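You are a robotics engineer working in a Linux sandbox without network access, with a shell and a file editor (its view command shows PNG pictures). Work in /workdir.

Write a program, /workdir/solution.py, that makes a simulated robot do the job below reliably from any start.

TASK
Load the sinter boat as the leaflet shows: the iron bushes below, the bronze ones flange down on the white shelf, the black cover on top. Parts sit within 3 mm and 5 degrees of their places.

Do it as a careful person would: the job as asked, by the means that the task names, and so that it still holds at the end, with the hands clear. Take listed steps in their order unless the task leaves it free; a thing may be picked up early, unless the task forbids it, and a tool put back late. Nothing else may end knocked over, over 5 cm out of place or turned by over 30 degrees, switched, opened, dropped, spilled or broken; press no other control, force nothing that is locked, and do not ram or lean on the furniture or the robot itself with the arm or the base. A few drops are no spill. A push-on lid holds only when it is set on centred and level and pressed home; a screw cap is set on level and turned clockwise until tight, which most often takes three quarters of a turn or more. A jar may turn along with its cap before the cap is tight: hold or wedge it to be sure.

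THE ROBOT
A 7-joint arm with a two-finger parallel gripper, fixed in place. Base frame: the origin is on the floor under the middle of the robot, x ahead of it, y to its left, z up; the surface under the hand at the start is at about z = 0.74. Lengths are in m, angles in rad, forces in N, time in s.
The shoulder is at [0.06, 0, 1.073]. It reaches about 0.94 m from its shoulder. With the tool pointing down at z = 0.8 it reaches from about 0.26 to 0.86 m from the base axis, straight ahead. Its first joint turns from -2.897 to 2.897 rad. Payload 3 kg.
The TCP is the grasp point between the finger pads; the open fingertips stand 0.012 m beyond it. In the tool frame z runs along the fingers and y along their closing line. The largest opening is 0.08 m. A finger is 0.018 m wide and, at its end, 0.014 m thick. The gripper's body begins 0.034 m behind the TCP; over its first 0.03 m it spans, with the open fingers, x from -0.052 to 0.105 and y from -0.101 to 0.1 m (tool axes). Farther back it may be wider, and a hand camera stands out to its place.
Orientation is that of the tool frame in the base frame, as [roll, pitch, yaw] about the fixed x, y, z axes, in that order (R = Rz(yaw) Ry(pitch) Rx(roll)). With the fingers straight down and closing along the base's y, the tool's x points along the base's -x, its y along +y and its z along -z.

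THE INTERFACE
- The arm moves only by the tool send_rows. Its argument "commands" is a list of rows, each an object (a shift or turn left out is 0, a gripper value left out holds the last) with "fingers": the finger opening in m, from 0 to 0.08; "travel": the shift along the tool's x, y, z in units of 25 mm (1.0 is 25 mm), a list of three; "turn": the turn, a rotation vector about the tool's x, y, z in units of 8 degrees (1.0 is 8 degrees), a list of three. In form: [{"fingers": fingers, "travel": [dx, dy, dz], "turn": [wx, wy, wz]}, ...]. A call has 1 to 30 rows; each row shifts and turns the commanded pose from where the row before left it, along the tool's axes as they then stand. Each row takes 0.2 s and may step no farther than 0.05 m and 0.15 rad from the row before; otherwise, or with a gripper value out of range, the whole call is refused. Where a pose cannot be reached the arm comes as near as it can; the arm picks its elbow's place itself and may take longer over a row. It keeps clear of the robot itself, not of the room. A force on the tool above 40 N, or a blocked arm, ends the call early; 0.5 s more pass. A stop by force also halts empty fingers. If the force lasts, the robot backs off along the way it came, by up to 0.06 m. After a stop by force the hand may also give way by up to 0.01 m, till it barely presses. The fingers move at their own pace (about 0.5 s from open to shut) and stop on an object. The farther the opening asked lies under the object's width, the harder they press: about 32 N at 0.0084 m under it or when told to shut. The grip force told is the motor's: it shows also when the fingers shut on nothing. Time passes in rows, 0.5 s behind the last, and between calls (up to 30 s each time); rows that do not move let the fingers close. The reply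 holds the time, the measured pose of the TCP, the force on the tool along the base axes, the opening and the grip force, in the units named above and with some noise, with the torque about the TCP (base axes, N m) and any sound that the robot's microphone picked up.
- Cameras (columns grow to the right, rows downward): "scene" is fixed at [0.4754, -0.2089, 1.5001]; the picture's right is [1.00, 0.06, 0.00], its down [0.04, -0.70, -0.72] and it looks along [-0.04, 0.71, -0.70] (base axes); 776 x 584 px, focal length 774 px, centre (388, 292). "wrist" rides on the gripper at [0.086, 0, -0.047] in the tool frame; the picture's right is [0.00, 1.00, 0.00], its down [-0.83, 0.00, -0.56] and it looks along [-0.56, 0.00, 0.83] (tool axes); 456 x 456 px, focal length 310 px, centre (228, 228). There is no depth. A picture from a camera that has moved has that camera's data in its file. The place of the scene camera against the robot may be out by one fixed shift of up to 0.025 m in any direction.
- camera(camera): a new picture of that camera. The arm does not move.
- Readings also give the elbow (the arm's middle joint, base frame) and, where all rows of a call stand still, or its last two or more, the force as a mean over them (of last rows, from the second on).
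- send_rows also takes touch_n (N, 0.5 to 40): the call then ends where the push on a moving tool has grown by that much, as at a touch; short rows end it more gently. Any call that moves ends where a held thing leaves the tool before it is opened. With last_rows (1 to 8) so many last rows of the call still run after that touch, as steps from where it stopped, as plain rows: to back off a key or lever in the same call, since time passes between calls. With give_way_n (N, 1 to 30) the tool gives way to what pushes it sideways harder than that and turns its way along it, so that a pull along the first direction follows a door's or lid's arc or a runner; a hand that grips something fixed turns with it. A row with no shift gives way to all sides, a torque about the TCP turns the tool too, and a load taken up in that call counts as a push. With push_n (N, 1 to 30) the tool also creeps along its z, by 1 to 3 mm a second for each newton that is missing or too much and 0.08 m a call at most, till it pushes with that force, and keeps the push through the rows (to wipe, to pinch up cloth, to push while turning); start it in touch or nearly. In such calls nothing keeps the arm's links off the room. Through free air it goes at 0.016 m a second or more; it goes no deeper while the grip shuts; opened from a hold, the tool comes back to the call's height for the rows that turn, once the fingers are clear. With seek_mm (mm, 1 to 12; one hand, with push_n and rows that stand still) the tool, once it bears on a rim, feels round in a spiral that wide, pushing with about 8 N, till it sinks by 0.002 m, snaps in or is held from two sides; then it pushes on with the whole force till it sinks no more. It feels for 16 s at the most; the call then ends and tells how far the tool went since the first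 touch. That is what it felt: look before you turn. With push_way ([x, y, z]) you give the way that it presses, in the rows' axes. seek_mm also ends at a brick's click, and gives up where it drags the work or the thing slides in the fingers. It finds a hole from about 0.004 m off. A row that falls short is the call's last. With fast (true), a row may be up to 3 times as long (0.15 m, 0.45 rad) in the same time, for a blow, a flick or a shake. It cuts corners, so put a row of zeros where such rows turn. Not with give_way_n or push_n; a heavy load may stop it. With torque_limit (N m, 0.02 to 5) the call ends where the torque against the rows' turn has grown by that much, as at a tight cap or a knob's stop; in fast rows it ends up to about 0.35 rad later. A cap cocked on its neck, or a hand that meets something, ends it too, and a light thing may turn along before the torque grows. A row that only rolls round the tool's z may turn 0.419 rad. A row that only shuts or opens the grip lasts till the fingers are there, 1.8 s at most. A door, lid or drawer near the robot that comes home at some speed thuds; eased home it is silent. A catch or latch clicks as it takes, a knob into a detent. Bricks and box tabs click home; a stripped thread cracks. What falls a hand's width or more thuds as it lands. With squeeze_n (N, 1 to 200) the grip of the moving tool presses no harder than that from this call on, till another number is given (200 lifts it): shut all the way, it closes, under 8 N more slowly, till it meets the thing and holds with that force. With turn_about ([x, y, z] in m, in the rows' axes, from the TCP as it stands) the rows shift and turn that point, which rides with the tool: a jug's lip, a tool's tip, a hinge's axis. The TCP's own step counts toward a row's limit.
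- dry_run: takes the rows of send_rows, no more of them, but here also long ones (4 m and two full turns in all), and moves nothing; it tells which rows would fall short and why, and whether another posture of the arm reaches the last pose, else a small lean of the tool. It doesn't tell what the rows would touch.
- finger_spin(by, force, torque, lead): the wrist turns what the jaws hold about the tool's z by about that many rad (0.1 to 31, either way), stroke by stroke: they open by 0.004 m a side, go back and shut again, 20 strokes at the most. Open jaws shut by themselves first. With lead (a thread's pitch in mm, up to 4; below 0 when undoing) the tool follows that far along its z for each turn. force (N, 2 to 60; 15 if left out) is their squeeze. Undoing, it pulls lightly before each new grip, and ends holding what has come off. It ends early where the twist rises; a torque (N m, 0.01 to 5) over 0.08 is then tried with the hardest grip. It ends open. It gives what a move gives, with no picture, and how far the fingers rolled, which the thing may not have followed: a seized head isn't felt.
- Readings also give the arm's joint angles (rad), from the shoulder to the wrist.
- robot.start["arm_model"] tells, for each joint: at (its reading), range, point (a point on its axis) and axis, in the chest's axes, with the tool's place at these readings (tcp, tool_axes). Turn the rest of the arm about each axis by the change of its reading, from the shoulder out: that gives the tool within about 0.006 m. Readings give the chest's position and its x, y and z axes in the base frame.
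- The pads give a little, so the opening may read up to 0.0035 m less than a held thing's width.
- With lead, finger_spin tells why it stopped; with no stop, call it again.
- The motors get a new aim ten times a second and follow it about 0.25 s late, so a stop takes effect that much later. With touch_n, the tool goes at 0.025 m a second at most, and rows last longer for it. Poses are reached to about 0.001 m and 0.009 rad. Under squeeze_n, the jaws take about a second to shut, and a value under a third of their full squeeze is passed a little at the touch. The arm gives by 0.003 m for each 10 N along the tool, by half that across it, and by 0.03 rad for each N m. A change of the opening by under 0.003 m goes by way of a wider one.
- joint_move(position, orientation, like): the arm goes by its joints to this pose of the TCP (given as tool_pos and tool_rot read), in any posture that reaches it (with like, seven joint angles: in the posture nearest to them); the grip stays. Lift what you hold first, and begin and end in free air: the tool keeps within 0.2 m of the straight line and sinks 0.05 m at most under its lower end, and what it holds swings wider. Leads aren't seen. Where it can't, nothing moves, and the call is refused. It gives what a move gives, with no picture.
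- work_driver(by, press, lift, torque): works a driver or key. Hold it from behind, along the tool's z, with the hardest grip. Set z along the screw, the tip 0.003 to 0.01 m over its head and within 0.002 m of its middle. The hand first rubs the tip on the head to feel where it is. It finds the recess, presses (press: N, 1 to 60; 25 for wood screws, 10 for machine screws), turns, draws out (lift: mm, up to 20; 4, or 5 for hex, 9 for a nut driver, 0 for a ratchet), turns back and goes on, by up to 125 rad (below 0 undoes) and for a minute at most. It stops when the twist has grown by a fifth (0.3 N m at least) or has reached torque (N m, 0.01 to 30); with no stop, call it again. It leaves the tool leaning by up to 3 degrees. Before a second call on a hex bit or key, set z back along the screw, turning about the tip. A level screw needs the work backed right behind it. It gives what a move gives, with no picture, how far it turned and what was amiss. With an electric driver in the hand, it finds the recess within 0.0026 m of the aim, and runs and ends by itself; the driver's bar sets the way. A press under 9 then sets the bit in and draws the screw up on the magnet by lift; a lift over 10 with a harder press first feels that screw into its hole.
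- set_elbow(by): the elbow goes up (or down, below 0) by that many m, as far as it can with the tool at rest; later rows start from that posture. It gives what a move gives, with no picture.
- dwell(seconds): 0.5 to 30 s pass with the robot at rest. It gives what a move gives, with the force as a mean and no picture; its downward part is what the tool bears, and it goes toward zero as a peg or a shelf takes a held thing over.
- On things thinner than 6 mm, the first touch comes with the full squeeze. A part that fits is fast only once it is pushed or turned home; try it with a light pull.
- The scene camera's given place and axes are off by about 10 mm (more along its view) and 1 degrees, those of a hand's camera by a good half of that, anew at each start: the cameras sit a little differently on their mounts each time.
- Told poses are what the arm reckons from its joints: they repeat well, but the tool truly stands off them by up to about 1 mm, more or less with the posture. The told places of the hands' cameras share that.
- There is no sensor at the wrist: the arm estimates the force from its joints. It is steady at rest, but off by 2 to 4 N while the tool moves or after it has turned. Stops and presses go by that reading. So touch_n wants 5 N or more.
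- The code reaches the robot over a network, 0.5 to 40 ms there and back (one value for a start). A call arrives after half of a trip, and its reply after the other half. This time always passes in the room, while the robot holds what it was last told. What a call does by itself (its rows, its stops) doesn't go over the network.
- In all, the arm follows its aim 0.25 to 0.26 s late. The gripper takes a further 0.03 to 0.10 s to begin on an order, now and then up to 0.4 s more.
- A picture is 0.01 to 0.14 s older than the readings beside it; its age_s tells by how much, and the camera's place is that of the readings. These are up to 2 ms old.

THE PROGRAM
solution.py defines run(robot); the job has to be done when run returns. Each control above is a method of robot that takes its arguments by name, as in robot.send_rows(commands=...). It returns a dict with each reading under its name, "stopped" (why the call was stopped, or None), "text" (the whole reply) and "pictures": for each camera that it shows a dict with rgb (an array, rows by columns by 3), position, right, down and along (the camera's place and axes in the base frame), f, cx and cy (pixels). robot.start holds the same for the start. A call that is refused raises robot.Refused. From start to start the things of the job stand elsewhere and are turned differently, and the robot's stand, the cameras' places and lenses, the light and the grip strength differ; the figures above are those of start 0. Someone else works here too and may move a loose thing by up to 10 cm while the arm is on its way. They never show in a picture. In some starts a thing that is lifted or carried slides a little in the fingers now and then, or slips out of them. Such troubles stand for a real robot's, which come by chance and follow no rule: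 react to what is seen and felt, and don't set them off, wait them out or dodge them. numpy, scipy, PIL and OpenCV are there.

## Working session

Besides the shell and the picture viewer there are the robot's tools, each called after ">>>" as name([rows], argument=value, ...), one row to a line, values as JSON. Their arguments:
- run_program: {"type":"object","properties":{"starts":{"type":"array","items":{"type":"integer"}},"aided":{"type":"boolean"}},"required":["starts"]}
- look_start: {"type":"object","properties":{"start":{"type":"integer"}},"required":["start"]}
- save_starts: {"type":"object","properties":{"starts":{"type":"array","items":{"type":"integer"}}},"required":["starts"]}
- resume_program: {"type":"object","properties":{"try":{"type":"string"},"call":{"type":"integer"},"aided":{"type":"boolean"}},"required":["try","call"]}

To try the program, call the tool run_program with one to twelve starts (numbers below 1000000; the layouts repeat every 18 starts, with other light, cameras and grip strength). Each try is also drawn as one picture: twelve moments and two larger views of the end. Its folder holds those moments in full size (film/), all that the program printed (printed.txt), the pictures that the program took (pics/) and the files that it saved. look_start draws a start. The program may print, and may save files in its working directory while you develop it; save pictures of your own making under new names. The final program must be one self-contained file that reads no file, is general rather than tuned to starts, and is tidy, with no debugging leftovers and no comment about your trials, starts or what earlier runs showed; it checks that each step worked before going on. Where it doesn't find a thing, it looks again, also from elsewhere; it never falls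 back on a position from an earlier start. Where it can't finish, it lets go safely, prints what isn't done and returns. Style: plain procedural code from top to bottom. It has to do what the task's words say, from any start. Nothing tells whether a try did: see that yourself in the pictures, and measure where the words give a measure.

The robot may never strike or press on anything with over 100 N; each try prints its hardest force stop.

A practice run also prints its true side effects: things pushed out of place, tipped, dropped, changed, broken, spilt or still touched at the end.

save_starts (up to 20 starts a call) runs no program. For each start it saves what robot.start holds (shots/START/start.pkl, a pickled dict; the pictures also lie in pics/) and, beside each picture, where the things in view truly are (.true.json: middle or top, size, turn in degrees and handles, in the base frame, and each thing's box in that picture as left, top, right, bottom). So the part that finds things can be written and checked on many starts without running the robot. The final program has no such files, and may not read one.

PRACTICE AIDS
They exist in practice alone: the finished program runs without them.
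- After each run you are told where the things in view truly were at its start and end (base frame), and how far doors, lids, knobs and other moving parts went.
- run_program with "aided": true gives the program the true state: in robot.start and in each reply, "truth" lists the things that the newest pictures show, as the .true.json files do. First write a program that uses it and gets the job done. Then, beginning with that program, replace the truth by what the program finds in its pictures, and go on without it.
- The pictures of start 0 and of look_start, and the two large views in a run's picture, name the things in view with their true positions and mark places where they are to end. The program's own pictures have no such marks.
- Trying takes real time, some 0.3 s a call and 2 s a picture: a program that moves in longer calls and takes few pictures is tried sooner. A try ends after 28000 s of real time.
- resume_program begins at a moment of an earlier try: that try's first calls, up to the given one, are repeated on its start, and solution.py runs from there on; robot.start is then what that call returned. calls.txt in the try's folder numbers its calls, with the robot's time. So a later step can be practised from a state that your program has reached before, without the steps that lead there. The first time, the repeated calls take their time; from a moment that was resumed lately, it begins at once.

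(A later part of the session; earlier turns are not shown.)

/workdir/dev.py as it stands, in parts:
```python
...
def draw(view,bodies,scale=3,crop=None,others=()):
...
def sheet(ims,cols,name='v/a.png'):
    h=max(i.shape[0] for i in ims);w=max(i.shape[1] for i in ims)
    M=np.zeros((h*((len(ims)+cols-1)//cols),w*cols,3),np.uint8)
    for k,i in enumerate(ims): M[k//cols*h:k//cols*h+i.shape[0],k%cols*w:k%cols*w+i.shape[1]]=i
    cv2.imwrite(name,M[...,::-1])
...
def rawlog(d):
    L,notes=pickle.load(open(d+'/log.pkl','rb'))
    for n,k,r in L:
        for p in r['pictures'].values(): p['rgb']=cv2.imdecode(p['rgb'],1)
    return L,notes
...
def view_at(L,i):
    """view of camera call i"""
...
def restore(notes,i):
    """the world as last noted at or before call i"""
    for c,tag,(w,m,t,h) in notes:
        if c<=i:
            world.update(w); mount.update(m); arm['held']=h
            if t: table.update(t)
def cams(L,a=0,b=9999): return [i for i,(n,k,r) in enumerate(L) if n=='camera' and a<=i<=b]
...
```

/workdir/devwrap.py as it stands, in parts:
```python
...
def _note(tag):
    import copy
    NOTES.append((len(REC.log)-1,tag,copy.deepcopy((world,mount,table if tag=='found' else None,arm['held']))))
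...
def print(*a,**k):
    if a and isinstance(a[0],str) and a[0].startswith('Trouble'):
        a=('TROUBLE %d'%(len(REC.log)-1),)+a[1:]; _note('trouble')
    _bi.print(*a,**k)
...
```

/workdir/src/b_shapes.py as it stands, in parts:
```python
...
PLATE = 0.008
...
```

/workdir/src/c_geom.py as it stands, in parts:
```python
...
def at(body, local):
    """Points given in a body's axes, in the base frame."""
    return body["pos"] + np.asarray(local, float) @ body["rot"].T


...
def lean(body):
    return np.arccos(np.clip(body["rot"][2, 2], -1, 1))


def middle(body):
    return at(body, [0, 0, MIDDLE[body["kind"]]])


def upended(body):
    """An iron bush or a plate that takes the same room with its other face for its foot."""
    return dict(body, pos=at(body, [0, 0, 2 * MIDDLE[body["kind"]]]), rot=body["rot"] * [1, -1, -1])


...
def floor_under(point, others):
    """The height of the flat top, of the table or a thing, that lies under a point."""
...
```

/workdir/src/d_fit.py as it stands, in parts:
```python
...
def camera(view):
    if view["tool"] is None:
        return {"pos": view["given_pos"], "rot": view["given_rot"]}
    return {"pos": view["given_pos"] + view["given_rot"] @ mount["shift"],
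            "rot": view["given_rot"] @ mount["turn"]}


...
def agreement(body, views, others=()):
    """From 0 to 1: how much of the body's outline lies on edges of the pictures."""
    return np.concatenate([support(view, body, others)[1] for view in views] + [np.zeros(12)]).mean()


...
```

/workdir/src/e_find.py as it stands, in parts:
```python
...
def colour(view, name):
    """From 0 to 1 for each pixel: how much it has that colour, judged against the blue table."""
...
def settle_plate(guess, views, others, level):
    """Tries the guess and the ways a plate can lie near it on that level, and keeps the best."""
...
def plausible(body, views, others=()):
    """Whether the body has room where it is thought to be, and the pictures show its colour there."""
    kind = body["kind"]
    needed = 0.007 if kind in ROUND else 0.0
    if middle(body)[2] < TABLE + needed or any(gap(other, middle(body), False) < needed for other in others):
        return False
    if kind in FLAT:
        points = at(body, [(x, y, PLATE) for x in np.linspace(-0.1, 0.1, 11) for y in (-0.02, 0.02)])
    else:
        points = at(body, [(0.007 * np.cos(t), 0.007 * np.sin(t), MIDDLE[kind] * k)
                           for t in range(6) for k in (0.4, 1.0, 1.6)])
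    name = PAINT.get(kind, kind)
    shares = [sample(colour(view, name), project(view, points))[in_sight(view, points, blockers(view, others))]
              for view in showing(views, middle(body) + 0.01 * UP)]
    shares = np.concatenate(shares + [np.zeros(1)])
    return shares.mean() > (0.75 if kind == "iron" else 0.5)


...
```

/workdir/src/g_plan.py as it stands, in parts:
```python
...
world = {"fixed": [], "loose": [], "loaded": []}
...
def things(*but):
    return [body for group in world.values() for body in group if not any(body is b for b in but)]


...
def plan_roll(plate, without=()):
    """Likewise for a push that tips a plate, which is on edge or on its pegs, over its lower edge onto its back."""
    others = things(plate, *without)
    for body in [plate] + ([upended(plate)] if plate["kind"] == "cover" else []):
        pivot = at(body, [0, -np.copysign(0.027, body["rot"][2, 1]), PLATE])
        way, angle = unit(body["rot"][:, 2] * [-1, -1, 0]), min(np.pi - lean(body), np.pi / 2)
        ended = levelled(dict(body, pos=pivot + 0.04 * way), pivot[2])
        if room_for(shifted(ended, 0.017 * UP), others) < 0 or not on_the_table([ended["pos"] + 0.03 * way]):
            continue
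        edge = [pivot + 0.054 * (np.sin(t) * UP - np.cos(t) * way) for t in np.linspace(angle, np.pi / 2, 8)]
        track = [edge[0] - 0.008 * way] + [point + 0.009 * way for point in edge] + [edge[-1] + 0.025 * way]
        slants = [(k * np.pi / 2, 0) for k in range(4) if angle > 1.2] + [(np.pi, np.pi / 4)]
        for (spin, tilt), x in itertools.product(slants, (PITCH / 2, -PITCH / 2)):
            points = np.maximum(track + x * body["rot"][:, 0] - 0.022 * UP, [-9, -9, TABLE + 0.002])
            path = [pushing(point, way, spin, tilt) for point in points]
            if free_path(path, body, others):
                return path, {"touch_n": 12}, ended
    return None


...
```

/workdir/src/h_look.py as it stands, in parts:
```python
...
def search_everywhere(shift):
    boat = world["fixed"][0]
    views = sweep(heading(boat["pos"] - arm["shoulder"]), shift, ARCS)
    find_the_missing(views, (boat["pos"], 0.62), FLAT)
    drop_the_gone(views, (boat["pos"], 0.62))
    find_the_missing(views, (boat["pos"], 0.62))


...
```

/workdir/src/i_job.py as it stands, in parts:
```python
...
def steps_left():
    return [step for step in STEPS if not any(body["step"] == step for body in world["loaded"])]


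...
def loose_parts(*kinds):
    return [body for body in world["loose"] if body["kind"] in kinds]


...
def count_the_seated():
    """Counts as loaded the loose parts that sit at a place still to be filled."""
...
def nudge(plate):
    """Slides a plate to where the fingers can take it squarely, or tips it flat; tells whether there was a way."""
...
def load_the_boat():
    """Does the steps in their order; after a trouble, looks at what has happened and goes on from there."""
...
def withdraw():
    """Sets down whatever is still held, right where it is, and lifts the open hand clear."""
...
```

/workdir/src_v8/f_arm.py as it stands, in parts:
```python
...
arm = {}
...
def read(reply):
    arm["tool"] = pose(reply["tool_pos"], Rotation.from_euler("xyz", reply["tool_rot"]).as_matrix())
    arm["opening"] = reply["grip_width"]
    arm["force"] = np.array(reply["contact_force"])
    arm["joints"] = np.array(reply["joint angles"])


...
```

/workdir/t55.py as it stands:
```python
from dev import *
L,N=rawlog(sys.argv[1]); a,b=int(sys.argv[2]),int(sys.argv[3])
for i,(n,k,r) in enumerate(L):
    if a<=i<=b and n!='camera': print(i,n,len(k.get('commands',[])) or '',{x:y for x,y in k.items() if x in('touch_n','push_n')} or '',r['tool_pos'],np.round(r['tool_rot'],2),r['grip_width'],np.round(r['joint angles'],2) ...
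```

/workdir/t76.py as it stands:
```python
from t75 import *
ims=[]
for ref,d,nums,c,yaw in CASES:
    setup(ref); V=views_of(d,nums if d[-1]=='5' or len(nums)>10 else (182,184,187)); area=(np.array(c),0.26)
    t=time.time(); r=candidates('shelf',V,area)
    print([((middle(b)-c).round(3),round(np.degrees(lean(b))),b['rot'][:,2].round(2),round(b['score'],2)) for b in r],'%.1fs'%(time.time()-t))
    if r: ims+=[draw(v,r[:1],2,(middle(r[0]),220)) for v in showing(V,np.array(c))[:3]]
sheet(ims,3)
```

```bash
cd /workdir && python3 - <<'EOF'
def sub(f,a,b):
    s=open(f).read(); assert s.count(a)==1,(f,a,s.count(a)); open(f,'w').write(s.replace(a,b))
sub('src/g_plan.py','''        slants = [(k * np.pi / 2, 0) for k in range(4) if angle > 1.2] + [(np.pi, np.pi / 4)]
''','''        slants = [(k * np.pi / 2, 0) for k in range(4) if angle > 1.2]
        slants += [(np.pi + aside, np.pi / 4) for aside in (0, -0.25, 0.25, -0.5, 0.5)]
''')
EOF
python3 t78.py 2>&1 | head -6 | cut -c1-200
cat > p_edge.py <<'EOF'

def tell(robot,tag):
    r=robot.camera(camera='scene'); T=r.get('truth',[]); T=T['things'] if isinstance(T,dict) else T
    print('Done',tag,[(t['centre'],t['yaw'],t['tilt']) for t in T if 'shelf' in t['name']])
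def probe(robot):
    read(robot.dwell(seconds=0.5)); arm['aim']=arm['tool']; arm['held']=None
    world['loose']=[b for b in world['loose'] if b['kind'] in ('tray','rest')]
    search_everywhere(0.0); count_the_seated(); _note('searched')
    print('left',[s[0] for s in steps_left()],[(b['kind'],round(np.degrees(lean(b))),round(b['score'],2)) for b in world['loose']])
    tell(robot,'at first')
    if WRONG:
        part=loose_parts('shelf')[0]; part.update(upended(part)); nudge(part); tell(robot,'tipped the wrong way')
        print([(b['kind'],round(np.degrees(lean(b))),round(b['score'],2)) for b in world['loose']])
    global nudge_
    g=globals(); n=g['nudge']
    def spy(p):
        a=np.degrees(lean(p)); r=n(p); tell(robot,'#%d nudged from %d %s'%(len(REC.log),a,r)); return r
    g['nudge']=spy
    global STEPS
    STEPS=STEPS[:6]
    load_the_boat(); withdraw(); print('Done' if not steps_left() else 'Not done %d'%len(steps_left()))
EOF
c=$(grep -o '^#[0-9]* t[0-9]* found' runs/052_start6005/out.txt | cut -d' ' -f1 | tr -d '#'); (cat p_edge.py; echo "WRONG=0") > /tmp/p.py; python3 mkresume.py runs/052_start6005 $c /tmp/p.py; echo $c; sed -n '150,168p' runs/051_start6001/calls.txt | tr '\n' ';'
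```

```text
None 0.0s
runs/051_start6005 start in plate [0.023 0.026 0.044] tool z [ 0.  0. -1.] spin 1.9 moves [ 0.    -0.033  0.   ] {'touch_n': 12} ends lean 0 z 0.740 0.0s
  on pegs, lean 153 NONE 0.3s
None 0.0s
runs/051_start6001 start in plate [0.023 0.026 0.044] tool z [ 0.  0. -1.] spin 1.8 moves [ 0.    -0.033  0.   ] {'touch_n': 12} ends lean 0 z 0.740 0.0s
  on pegs, lean 153 start in plate [0.023 0.051 0.018] tool z [ 0.4   0.58 -0.71] spin -1.3 moves [ 0.    -0.081  0.029] {'touch_n': 12} ends lean 0 z 0.740 0.0s
43
150 422.1 s send_rows;151 422.1 s camera;152 424.7 s send_rows;153 424.7 s camera;154 428.9 s send_rows;155 428.9 s camera;156 439.6 s send_rows;157 439.6 s camera;158 442.8 s send_rows;159 442.8 s camera;160 447.2 s send_rows;161 447.2 s camera;162 460.7 s send_rows;163 462.4 s send_rows;164 462.4 s camera;165 464.0 s send_rows;166 465.1 s send_rows;167 469.6 s joint_move;168 473.1 s send_rows;
```

>>> resume_program(try="051_start6005", call=178, aided=true)

```text
start 6005: the program ran to its end; ended at 822 s after 132 calls; force stops 0; side effects: none; picture: runs/053_start6005/film.png
truly, at the start (base frame, m): long iron bush middle [0.746, 0.055, 0.754], turned -164.0 degrees; flanged bronze bush middle [0.746, -0.205, 0.751], turned 7.0 degrees; long iron bush middle [0.643, 0.044, 0.76], turned -54.0 degrees; flanged bronze bush middle [0.819, 0.148, 0.751], turned 146.0 degrees; long iron bush middle [0.663, -0.054, 0.76], turned -130.0 degrees; flanged bronze bush middle [0.507, -0.128, 0.751], turned -87.0 degrees; ceramic prop middle [0.725, -0.379, 0.77], turned 21.0 degrees; ceramic prop middle [0.444, -0.233, 0.77], turned -176.0 degrees; ceramic prop middle [0.697, -0.321, 0.77], turned 106.0 degrees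; ceramic prop middle [0.449, -0.377, 0.77], turned -165.0 degrees; ceramic shelf middle [0.523, -0.63, 0.758], turned 144.0 degrees; graphite cover middle [0.612, -0.508, 0.758], turned -66.0 degrees; sinter boat base middle [0.6, -0.235, 0.76], turned -90.0 degrees; bush carrier tray middle [0.635, 0.045, 0.743], turned 0.0 degrees
truly, at the end (base frame, m): long iron bush middle [0.601, -0.235, 0.774], turned -143.0 degrees; flanged bronze bush middle [0.746, -0.205, 0.751], turned 7.0 degrees; long iron bush middle [0.601, -0.189, 0.774], turned -58.0 degrees; flanged bronze bush middle [0.819, 0.148, 0.751], turned 146.0 degrees; long iron bush middle [0.601, -0.281, 0.774], turned -125.0 degrees; flanged bronze bush middle [0.507, -0.128, 0.751], turned -87.0 degrees; ceramic prop middle [0.725, -0.379, 0.77], turned 21.0 degrees; ceramic prop middle [0.601, -0.147, 0.79], turned -145.0 degrees; ceramic prop middle [0.697, -0.321, 0.77], turned 106.0 degrees; ceramic prop middle [0.601, -0.323, 0.79], turned -121.0 degrees; ceramic shelf middle [0.602, -0.236, 0.814], turned -90.0 degrees; graphite cover middle [0.613, -0.509, 0.758], turned -62.0 degrees; sinter boat base middle [0.6, -0.235, 0.76], turned -90.0 degrees; bush carrier tray middle [0.635, 0.045, 0.743], turned 0.0 degrees
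Done at first [([0.524, -0.63, 0.767], 145.0, 90)]
TROUBLE 55 the shelf is not where it was
Done #84 nudged from 90 True [([0.524, -0.624, 0.76], 135.0, 23)]
Done #108 nudged from 23 True [([0.511, -0.64, 0.75], 142.0, 0)]
Done
clock 822 real 417 cpu 93 calls 133
```

```bash
cd /workdir && cat runs/053_start6005/out.txt | cut -c1-330; cat > t79.py <<'EOF'
from dev import *
d=sys.argv[1]; c=int(sys.argv[2])
L,N=rawlog(d); view_at(L,cams(L)[0]); restore(N,c-1)
b=[b for b in world['loose'] if b['kind']=='shelf'][0]
V=[view_at(L,i) for i in cams(L,0,c)[-2:]]; print([v['call'] for v in V])
o=things(b); r=settle_plate(b,V,o,floor_under(middle(b),o))
print(middle(b),np.degrees(lean(b)),b['score'],'->',middle(r),np.degrees(lean(r)),r['score'],[agreement(r,[v],o) for v in V],plausible(r,V,o),'guess',[agreement(b,[v],o) for v in V])
ims=[draw(v,[r],1.4) for v in V]+[np.uint8(cv2.resize(255*np.dstack([colour(v,'white')]*3),None,fx=1.4,fy=1.4)) for v in V]
sheet(ims,2)
EOF
python3 t79.py runs/053_start6005 55
```

```text
   closer #43 bronze [0.82, 0.148, 0.75] 0.58>0.84
   seen [ 0.767 -0.312 -0.085] 0.0 0.69
   seen [ 0.311 -0.543  0.166] 0.0 0.61
   seen [ 0.718 -0.079  0.003] 0.0 0.71
   seen [ 0.539 -0.637  0.221] 0.0 0.77
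   seen [ 0.98   0.012 -0.257] 0.0 0.77
left ['shelf', 'bronze', 'bronze', 'bronze', 'prop', 'prop', 'cover'] [('tray', 0, np.float64(0.88)), ('rest', 0, np.float64(0.57)), ('shelf', 90, np.float64(0.61)), ('cover', 0, np.float64(0.84)), ('prop', 0, np.float64(0.76)), ('prop', 0, np.float64(0.74)), ('bronze', 0, np.float64(0.79)), ('bronze', 0, np.float64(0.69)), ('br
Done at first [([0.524, -0.63, 0.767], 145.0, 90)]
TROUBLE 55 the shelf is not where it was
   missing []
   missing []
Done #84 nudged from 90 True [([0.524, -0.624, 0.76], 135.0, 23)]
   missing []
Done #108 nudged from 23 True [([0.511, -0.64, 0.75], 142.0, 0)]
#121 t799 shelf (0.511 -0.639 0.740) lean 0 s0.80 | cost 1.8 spin 0.3 tilt 0 open 69/53.8
   grip [0.115 0.01  3.547] 0.6
   seat [ 0.589  0.011 -1.973] calls 3
   seen [ 1.346 -0.63  -0.007] 0.0 0.77
Done
clock 822 real 417 cpu 93 calls 133
[53, 55]
[ 0.5285 -0.6248  0.7666] 90.27218458714133 0.6137441459133132 -> [ 0.5283 -0.6245  0.7668] 90.195688248617 0.6190789572885278 [np.float64(0.6205738650131719), np.float64(0.5986724869074613)] False guess [np.float64(0.5868571171393331), np.float64(0.5730339996904359)]
```

View /workdir/v/a.png

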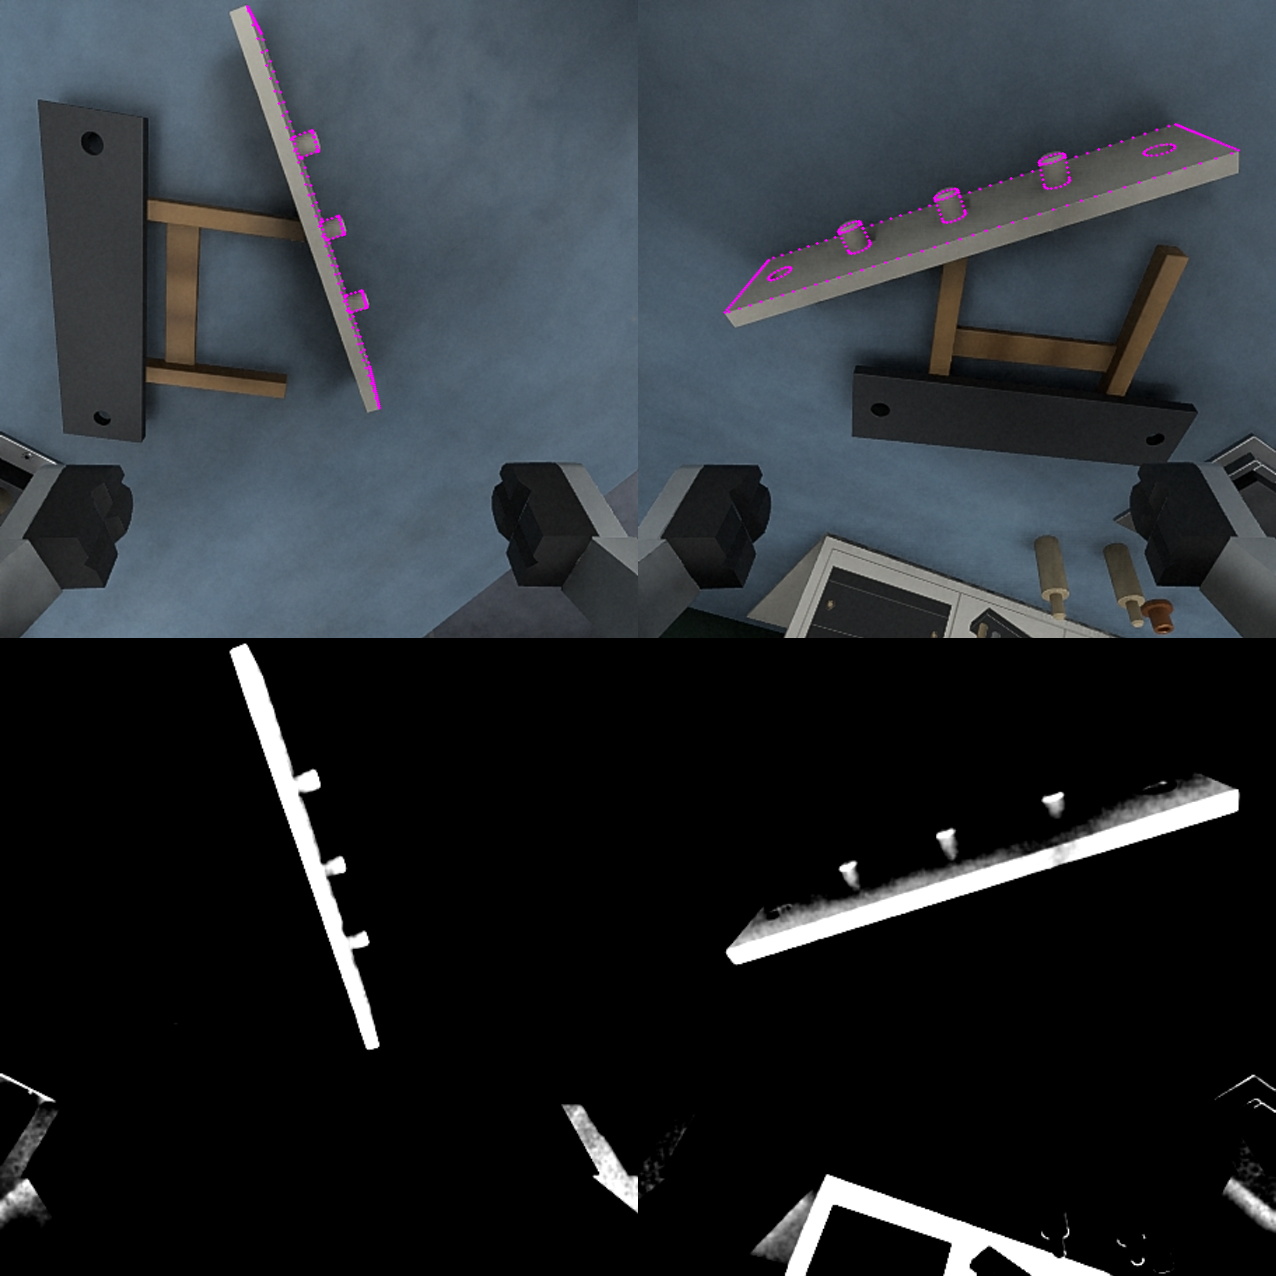

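```bash
cd /workdir && python3 - <<'EOF'
def sub(f,a,b):
    s=open(f).read(); assert s.count(a)==1,(f,a,s.count(a)); open(f,'w').write(s.replace(a,b))
sub('src/e_find.py','''        points = at(body, [(x, y, PLATE) for x in np.linspace(-0.1, 0.1, 11) for y in (-0.02, 0.02)])
''','''        lit = [np.copysign(0.027, body["rot"][2, 1])] if abs(body["rot"][2, 1]) > 0.8 else [-0.02, 0.02]
        points = at(body, [(x, y, PLATE / 2) for x in np.linspace(-0.1, 0.1, 11) for y in lit])
''')
EOF
python3 t79.py runs/053_start6005 55; python3 t76.py
c=$(grep -o '^#[0-9]* t[0-9]* found' runs/052_start6001/out.txt | cut -d' ' -f1 | tr -d '#'); (cat p_edge.py; echo "WRONG=1") > /tmp/p.py; python3 mkresume.py runs/052_start6001 $c /tmp/p.py; echo $c
```

```text
[53, 55]
[ 0.5285 -0.6248  0.7666] 90.27218458714133 0.6137441459133132 -> [ 0.5283 -0.6245  0.7668] 90.195688248617 0.6190789572885278 [np.float64(0.6205738650131719), np.float64(0.5986724869074613)] True guess [np.float64(0.5868571171393331), np.float64(0.5730339996904359)]
[(array([ 0.005,  0.005, -0.   ]), 90, array([-0.57, -0.82, -0.  ]), np.float64(0.66))] 5.8s
[(array([0.004, 0.006, 0.   ]), 90, array([-0.57, -0.82, -0.  ]), np.float64(0.62))] 5.5s
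[(array([ 0.005,  0.005, -0.   ]), 90, array([-0.57, -0.82, -0.  ]), np.float64(0.65))] 2.1s
[(array([ 0.005,  0.005, -0.   ]), 90, array([-0.57, -0.82,  0.  ]), np.float64(0.68))] 1.9s
50
```

>>> resume_program(try="051_start6001", call=168, aided=true)

```text
start 6001: the program ran to its end; ended at 1059 s after 261 calls; force stops 0; side effects: none; picture: runs/054_start6001/film.png
truly, at the start (base frame, m): long iron bush middle [0.75, 0.032, 0.752], turned 84.0 degrees; flanged bronze bush middle [0.765, 0.3, 0.751], turned -82.0 degrees; long iron bush middle [0.451, 0.098, 0.754], turned -179.0 degrees; flanged bronze bush middle [0.831, 0.1, 0.751], turned -174.0 degrees; long iron bush middle [0.742, -0.02, 0.754], turned -120.0 degrees; flanged bronze bush middle [0.612, 0.267, 0.757], turned 81.0 degrees; ceramic prop middle [0.712, -0.083, 0.77], turned -130.0 degrees; ceramic prop middle [0.419, -0.253, 0.77], turned -14.0 degrees; ceramic prop middle [0.679, -0.587, 0.77], turned -131.0 degrees; ceramic prop middle [0.727, -0.196, 0.77], turned 126.0 degrees; ceramic shelf middle [0.543, -0.436, 0.76], turned 156.0 degrees; graphite cover middle [0.714, -0.411, 0.758], turned -105.0 degrees; bush carrier tray middle [0.645, 0.148, 0.743], turned -4.0 degrees; sinter boat base middle [0.6, -0.135, 0.76], turned -90.0 degrees
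truly, at the end (base frame, m): long iron bush middle [0.601, -0.182, 0.774], turned 15.0 degrees; flanged bronze bush middle [0.765, 0.3, 0.751], turned -82.0 degrees; long iron bush middle [0.601, -0.136, 0.774], turned -178.0 degrees; flanged bronze bush middle [0.831, 0.1, 0.751], turned -174.0 degrees; long iron bush middle [0.601, -0.09, 0.774], turned -73.0 degrees; flanged bronze bush middle [0.612, 0.267, 0.757], turned 81.0 degrees; ceramic prop middle [0.601, -0.047, 0.79], turned -123.0 degrees; ceramic prop middle [0.419, -0.253, 0.77], turned -14.0 degrees; ceramic prop middle [0.679, -0.587, 0.77], turned -131.0 degrees; ceramic prop middle [0.601, -0.223, 0.79], turned 143.0 degrees; ceramic shelf middle [0.602, -0.136, 0.814], turned -90.0 degrees; graphite cover middle [0.714, -0.411, 0.758], turned -105.0 degrees; bush carrier tray middle [0.645, 0.148, 0.743], turned -4.0 degrees; sinter boat base middle [0.601, -0.136, 0.76], turned -90.0 degrees
Done at first [([0.519, -0.49, 0.767], 145.0, 90)]
Done tipped the wrong way [([0.498, -0.521, 0.751], 145.0, 153)]
Done #194 nudged from 152 True [([0.461, -0.578, 0.75], 148.0, 0)]
TROUBLE 208 a move stopped: stopped in row 9: the held thing left the tool; the commanded pose is now the measured one
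TROUBLE 228 the hand touched something on its way down
Done
clock 1059 real 718 cpu 158 calls 262
```

```bash
cd /workdir && cp -r src src_v9 && cat runs/054_start6001/out.txt | cut -c1-400; python3 t55.py runs/054_start6001 200 245 | cut -c1-200
```

```text
   closer #43 bronze [0.832, 0.1, 0.749] 0.55>0.81
   closer #47 bronze [0.766, 0.301, 0.749] 0.56>0.81
   closer #47 iron [0.995, 0.057, 0.759] 0.39>0.00
   closer #51 iron [0.721, -0.317, 0.77] 0.29>0.00
   closer #55 iron [0.709, 0.034, 0.753] 0.27>0.00
   closer #59 iron [0.563, 0.044, 0.753] 0.27>0.00
   seen [ 0.246 -0.892  0.687] 0.0 0.66
   seen [ 1.237 -0.701 -0.237] 0.0 0.64
   seen [ 0.815 -0.437  0.478] 0.0 0.76
   seen [ 0.78  -0.163 -0.189] 0.0 0.72
left ['iron', 'shelf', 'bronze', 'bronze', 'bronze', 'prop', 'prop', 'cover'] [('tray', 0, np.float64(0.79)), ('rest', 0, np.float64(0.79)), ('shelf', 90, np.float64(0.65)), ('cover', 0, np.float64(0.89)), ('prop', 0, np.float64(0.76)), ('prop', 2, np.float64(0.74)), ('bronze', 0, np.float64(0.72)), ('bronze', 0, np.float64(0.81)), ('bronze', 0, np.float64(0.81))]
Done at first [([0.519, -0.49, 0.767], 145.0, 90)]
   missing ['iron']
Done tipped the wrong way [([0.498, -0.521, 0.751], 145.0, 153)]
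[('tray', 0, np.float64(0.79)), ('rest', 0, np.float64(0.79)), ('shelf', 153, np.float64(0.91)), ('cover', 0, np.float64(0.89)), ('prop', 0, np.float64(0.76)), ('prop', 2, np.float64(0.74)), ('bronze', 0, np.float64(0.72)), ('bronze', 0, np.float64(0.81)), ('bronze', 0, np.float64(0.81))]
   closer #112 iron [0.633, -0.047, 0.78] 0.33>0.00
   closer #112 iron [1.002, 0.061, 0.754] 0.32>0.00
   closer #116 iron [0.721, -0.317, 0.771] 0.26>0.00
   untwisted #134 [-0.745 -0.175 -0.009  2.14  -0.003  1.176  0.002]
#164 t854 iron (0.602 -0.135 0.759) lean 0 s0.71 | cost 0.7 spin 1.6 tilt 0 open 39/23.6
   seat [ 0.154 -0.481 -1.001] calls 3
   seen [ 0.84  -0.802  0.   ] 0.0 0.72
   missing []
Done #194 nudged from 152 True [([0.461, -0.578, 0.75], 148.0, 0)]
#207 t945 shelf (0.462 -0.578 0.740) lean 0 s0.79 | cost 0.5 spin 0.4 tilt 0 open 69/53.6
   #208 send_rows 30 {} 947.4 [0.4639, -0.5763, 0.8592] [-0.1, 1.5, -0.4] 0.0 stopped in row 9: the held thing left the tool; the commanded pose is now the measured one
TROUBLE 208 a move stopped: stopped in row 9: the held thing left the tool; the commanded pose is now the measured one
   missing []
TROUBLE 228 the hand touched something on its way down
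   missing []
#249 t1034 shelf (0.382 -0.597 0.740) lean 0 s0.76 | cost 0.5 spin 0.5 tilt 0 open 69/53.6
   seat [ 0.599 -0.08   0.467] calls 3
   seen [ 1.206 -0.871  0.01 ] 0.0 0.75
Done
clock 1059 real 718 cpu 158 calls 262
201 send_rows 26  [0.4824, -0.5911, 0.9257] [ 3.14 -0.2   2.58] 0.08 [-0.75  0.88 -0.3   1.11  0.16  1.37 -0.44] 
203 send_rows 12  [0.4614, -0.5775, 0.8087] [3.14 0.   2.58] 0.0691 [-0.76  0.83 -0.24  1.54  0.26  0.8  -0.55] 
205 send_rows 7  [0.4619, -0.5778, 0.8085] [3.14 0.   2.58] 0.0691 [-0.76  0.84 -0.24  1.54  0.26  0.8  -0.55] 
206 send_rows 23 {'touch_n': 7.0} [0.4615, -0.578, 0.7528] [-3.14  0.    2.58] 0.0691 [-0.78  0.95 -0.22  1.5   0.27  0.73 -0.55] 
207 send_rows 2  [0.4616, -0.5778, 0.7525] [-3.14 -0.    2.58] 0.0536 [-0.78  0.95 -0.22  1.49  0.27  0.73 -0.55] 
208 send_rows 30  [0.4639, -0.5763, 0.8592] [3.14 0.   2.58] 0.0 [-0.74  0.74 -0.26  1.55  0.23  0.87 -0.53] stopped in row 9: the held thing left th
209 send_rows 2  [0.4627, -0.5779, 0.8587] [3.14 0.   2.58] 0.0099 [-0.75  0.75 -0.26  1.55  0.23  0.87 -0.53] 
210 send_rows 3  [0.4616, -0.5781, 0.9139] [3.14 0.   2.58] 0.0099 [-0.74  0.66 -0.28  1.54  0.21  0.96 -0.52] 
211 send_rows 11  [0.4758, -0.5844, 0.9902] [-3.14 -0.2   2.58] 0.08 [-0.74  0.78 -0.3   1.12  0.13  1.45 -0.45] 
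213 send_rows 11  [0.39, -0.53, 0.9747] [3.14 0.25 2.58] 0.08 [-0.75  0.26 -0.28  2.07  0.31  0.62 -0.69] 
215 send_rows 18  [0.4389, -0.5952, 0.9888] [ 3.14  0.   -2.47] 0.08 [-0.89  0.57 -0.14  1.48  0.09  1.1  -1.72] 
217 send_rows 23  [0.6081, -0.1049, 0.9353] [-3.14 -0.2  -1.82] 0.08 [-0.26  0.22  0.12  2.15 -0.32  0.82 -1.25] 
219 send_rows 12  [0.6018, 0.003, 0.8733] [ 3.14 -0.   -1.57] 0.08 [-0.23  0.3   0.24  2.25 -0.13  0.61 -1.48] 
221 send_rows 11  [0.6019, -0.173, 0.8736] [-3.14  0.   -1.57] 0.08 [-0.46  0.36  0.15  2.15 -0.09  0.63 -1.82] 
223 send_rows 26  [0.483, -0.5912, 0.9258] [ 3.14 -0.2   2.58] 0.08 [-0.74  0.88 -0.31  1.1   0.16  1.38 -0.45] 
225 send_rows 12  [0.4623, -0.5778, 0.809] [3.13 0.   2.57] 0.0691 [-0.75  0.84 -0.26  1.53  0.28  0.81 -0.55] 
227 send_rows 7  [0.4623, -0.5779, 0.8083] [3.14 0.   2.57] 0.0691 [-0.75  0.84 -0.26  1.54  0.27  0.8  -0.55] 
228 send_rows 22 {'touch_n': 7.0} [0.4619, -0.5785, 0.7605] [3.14 0.   2.57] 0.0688 [-0.76  0.93 -0.24  1.5   0.28  0.74 -0.55] stopped in row 22: the force on the tool
229 send_rows 2  [0.4619, -0.5785, 0.7605] [3.14 0.   2.57] 0.079 [-0.76  0.93 -0.24  1.5   0.28  0.74 -0.55] 
230 send_rows 3  [0.4625, -0.5778, 0.8154] [3.14 0.   2.57] 0.079 [-0.75  0.82 -0.26  1.54  0.26  0.81 -0.54] 
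231 send_rows 15  [0.4756, -0.5846, 0.9904] [-3.14 -0.2   2.57] 0.079 [-0.74  0.78 -0.32  1.11  0.14  1.46 -0.45] 
233 send_rows 11  [0.3894, -0.529, 0.9744] [-3.14  0.25  2.56] 0.079 [-0.73  0.26 -0.3   2.08  0.31  0.62 -0.68] 
235 send_rows 18  [0.4374, -0.5965, 0.9892] [-3.14  0.   -2.49] 0.079 [-0.88  0.57 -0.16  1.48  0.1   1.1  -1.71] 
237 send_rows 23  [0.6075, -0.1037, 0.9356] [ 3.14 -0.2  -1.81] 0.079 [-0.25  0.22  0.11  2.15 -0.31  0.81 -1.26] 
239 send_rows 12  [0.6012, 0.0038, 0.8736] [ 3.14 -0.   -1.57] 0.079 [-0.22  0.3   0.22  2.25 -0.12  0.6  -1.48] 
241 send_rows 11  [0.6016, -0.1731, 0.8737] [ 3.14 -0.   -1.57] 0.079 [-0.45  0.36  0.14  2.15 -0.09  0.64 -1.82] 
243 send_rows 27  [0.4033, -0.61, 0.9254] [-3.14 -0.2   2.57] 0.079 [-0.78  0.77 -0.36  1.33  0.16  1.27 -0.56] 
245 send_rows 12  [0.382, -0.5968, 0.8085] [ 3.14 -0.    2.57] 0.0691 [-0.82  0.77 -0.29  1.66  0.3   0.75 -0.68] 
```

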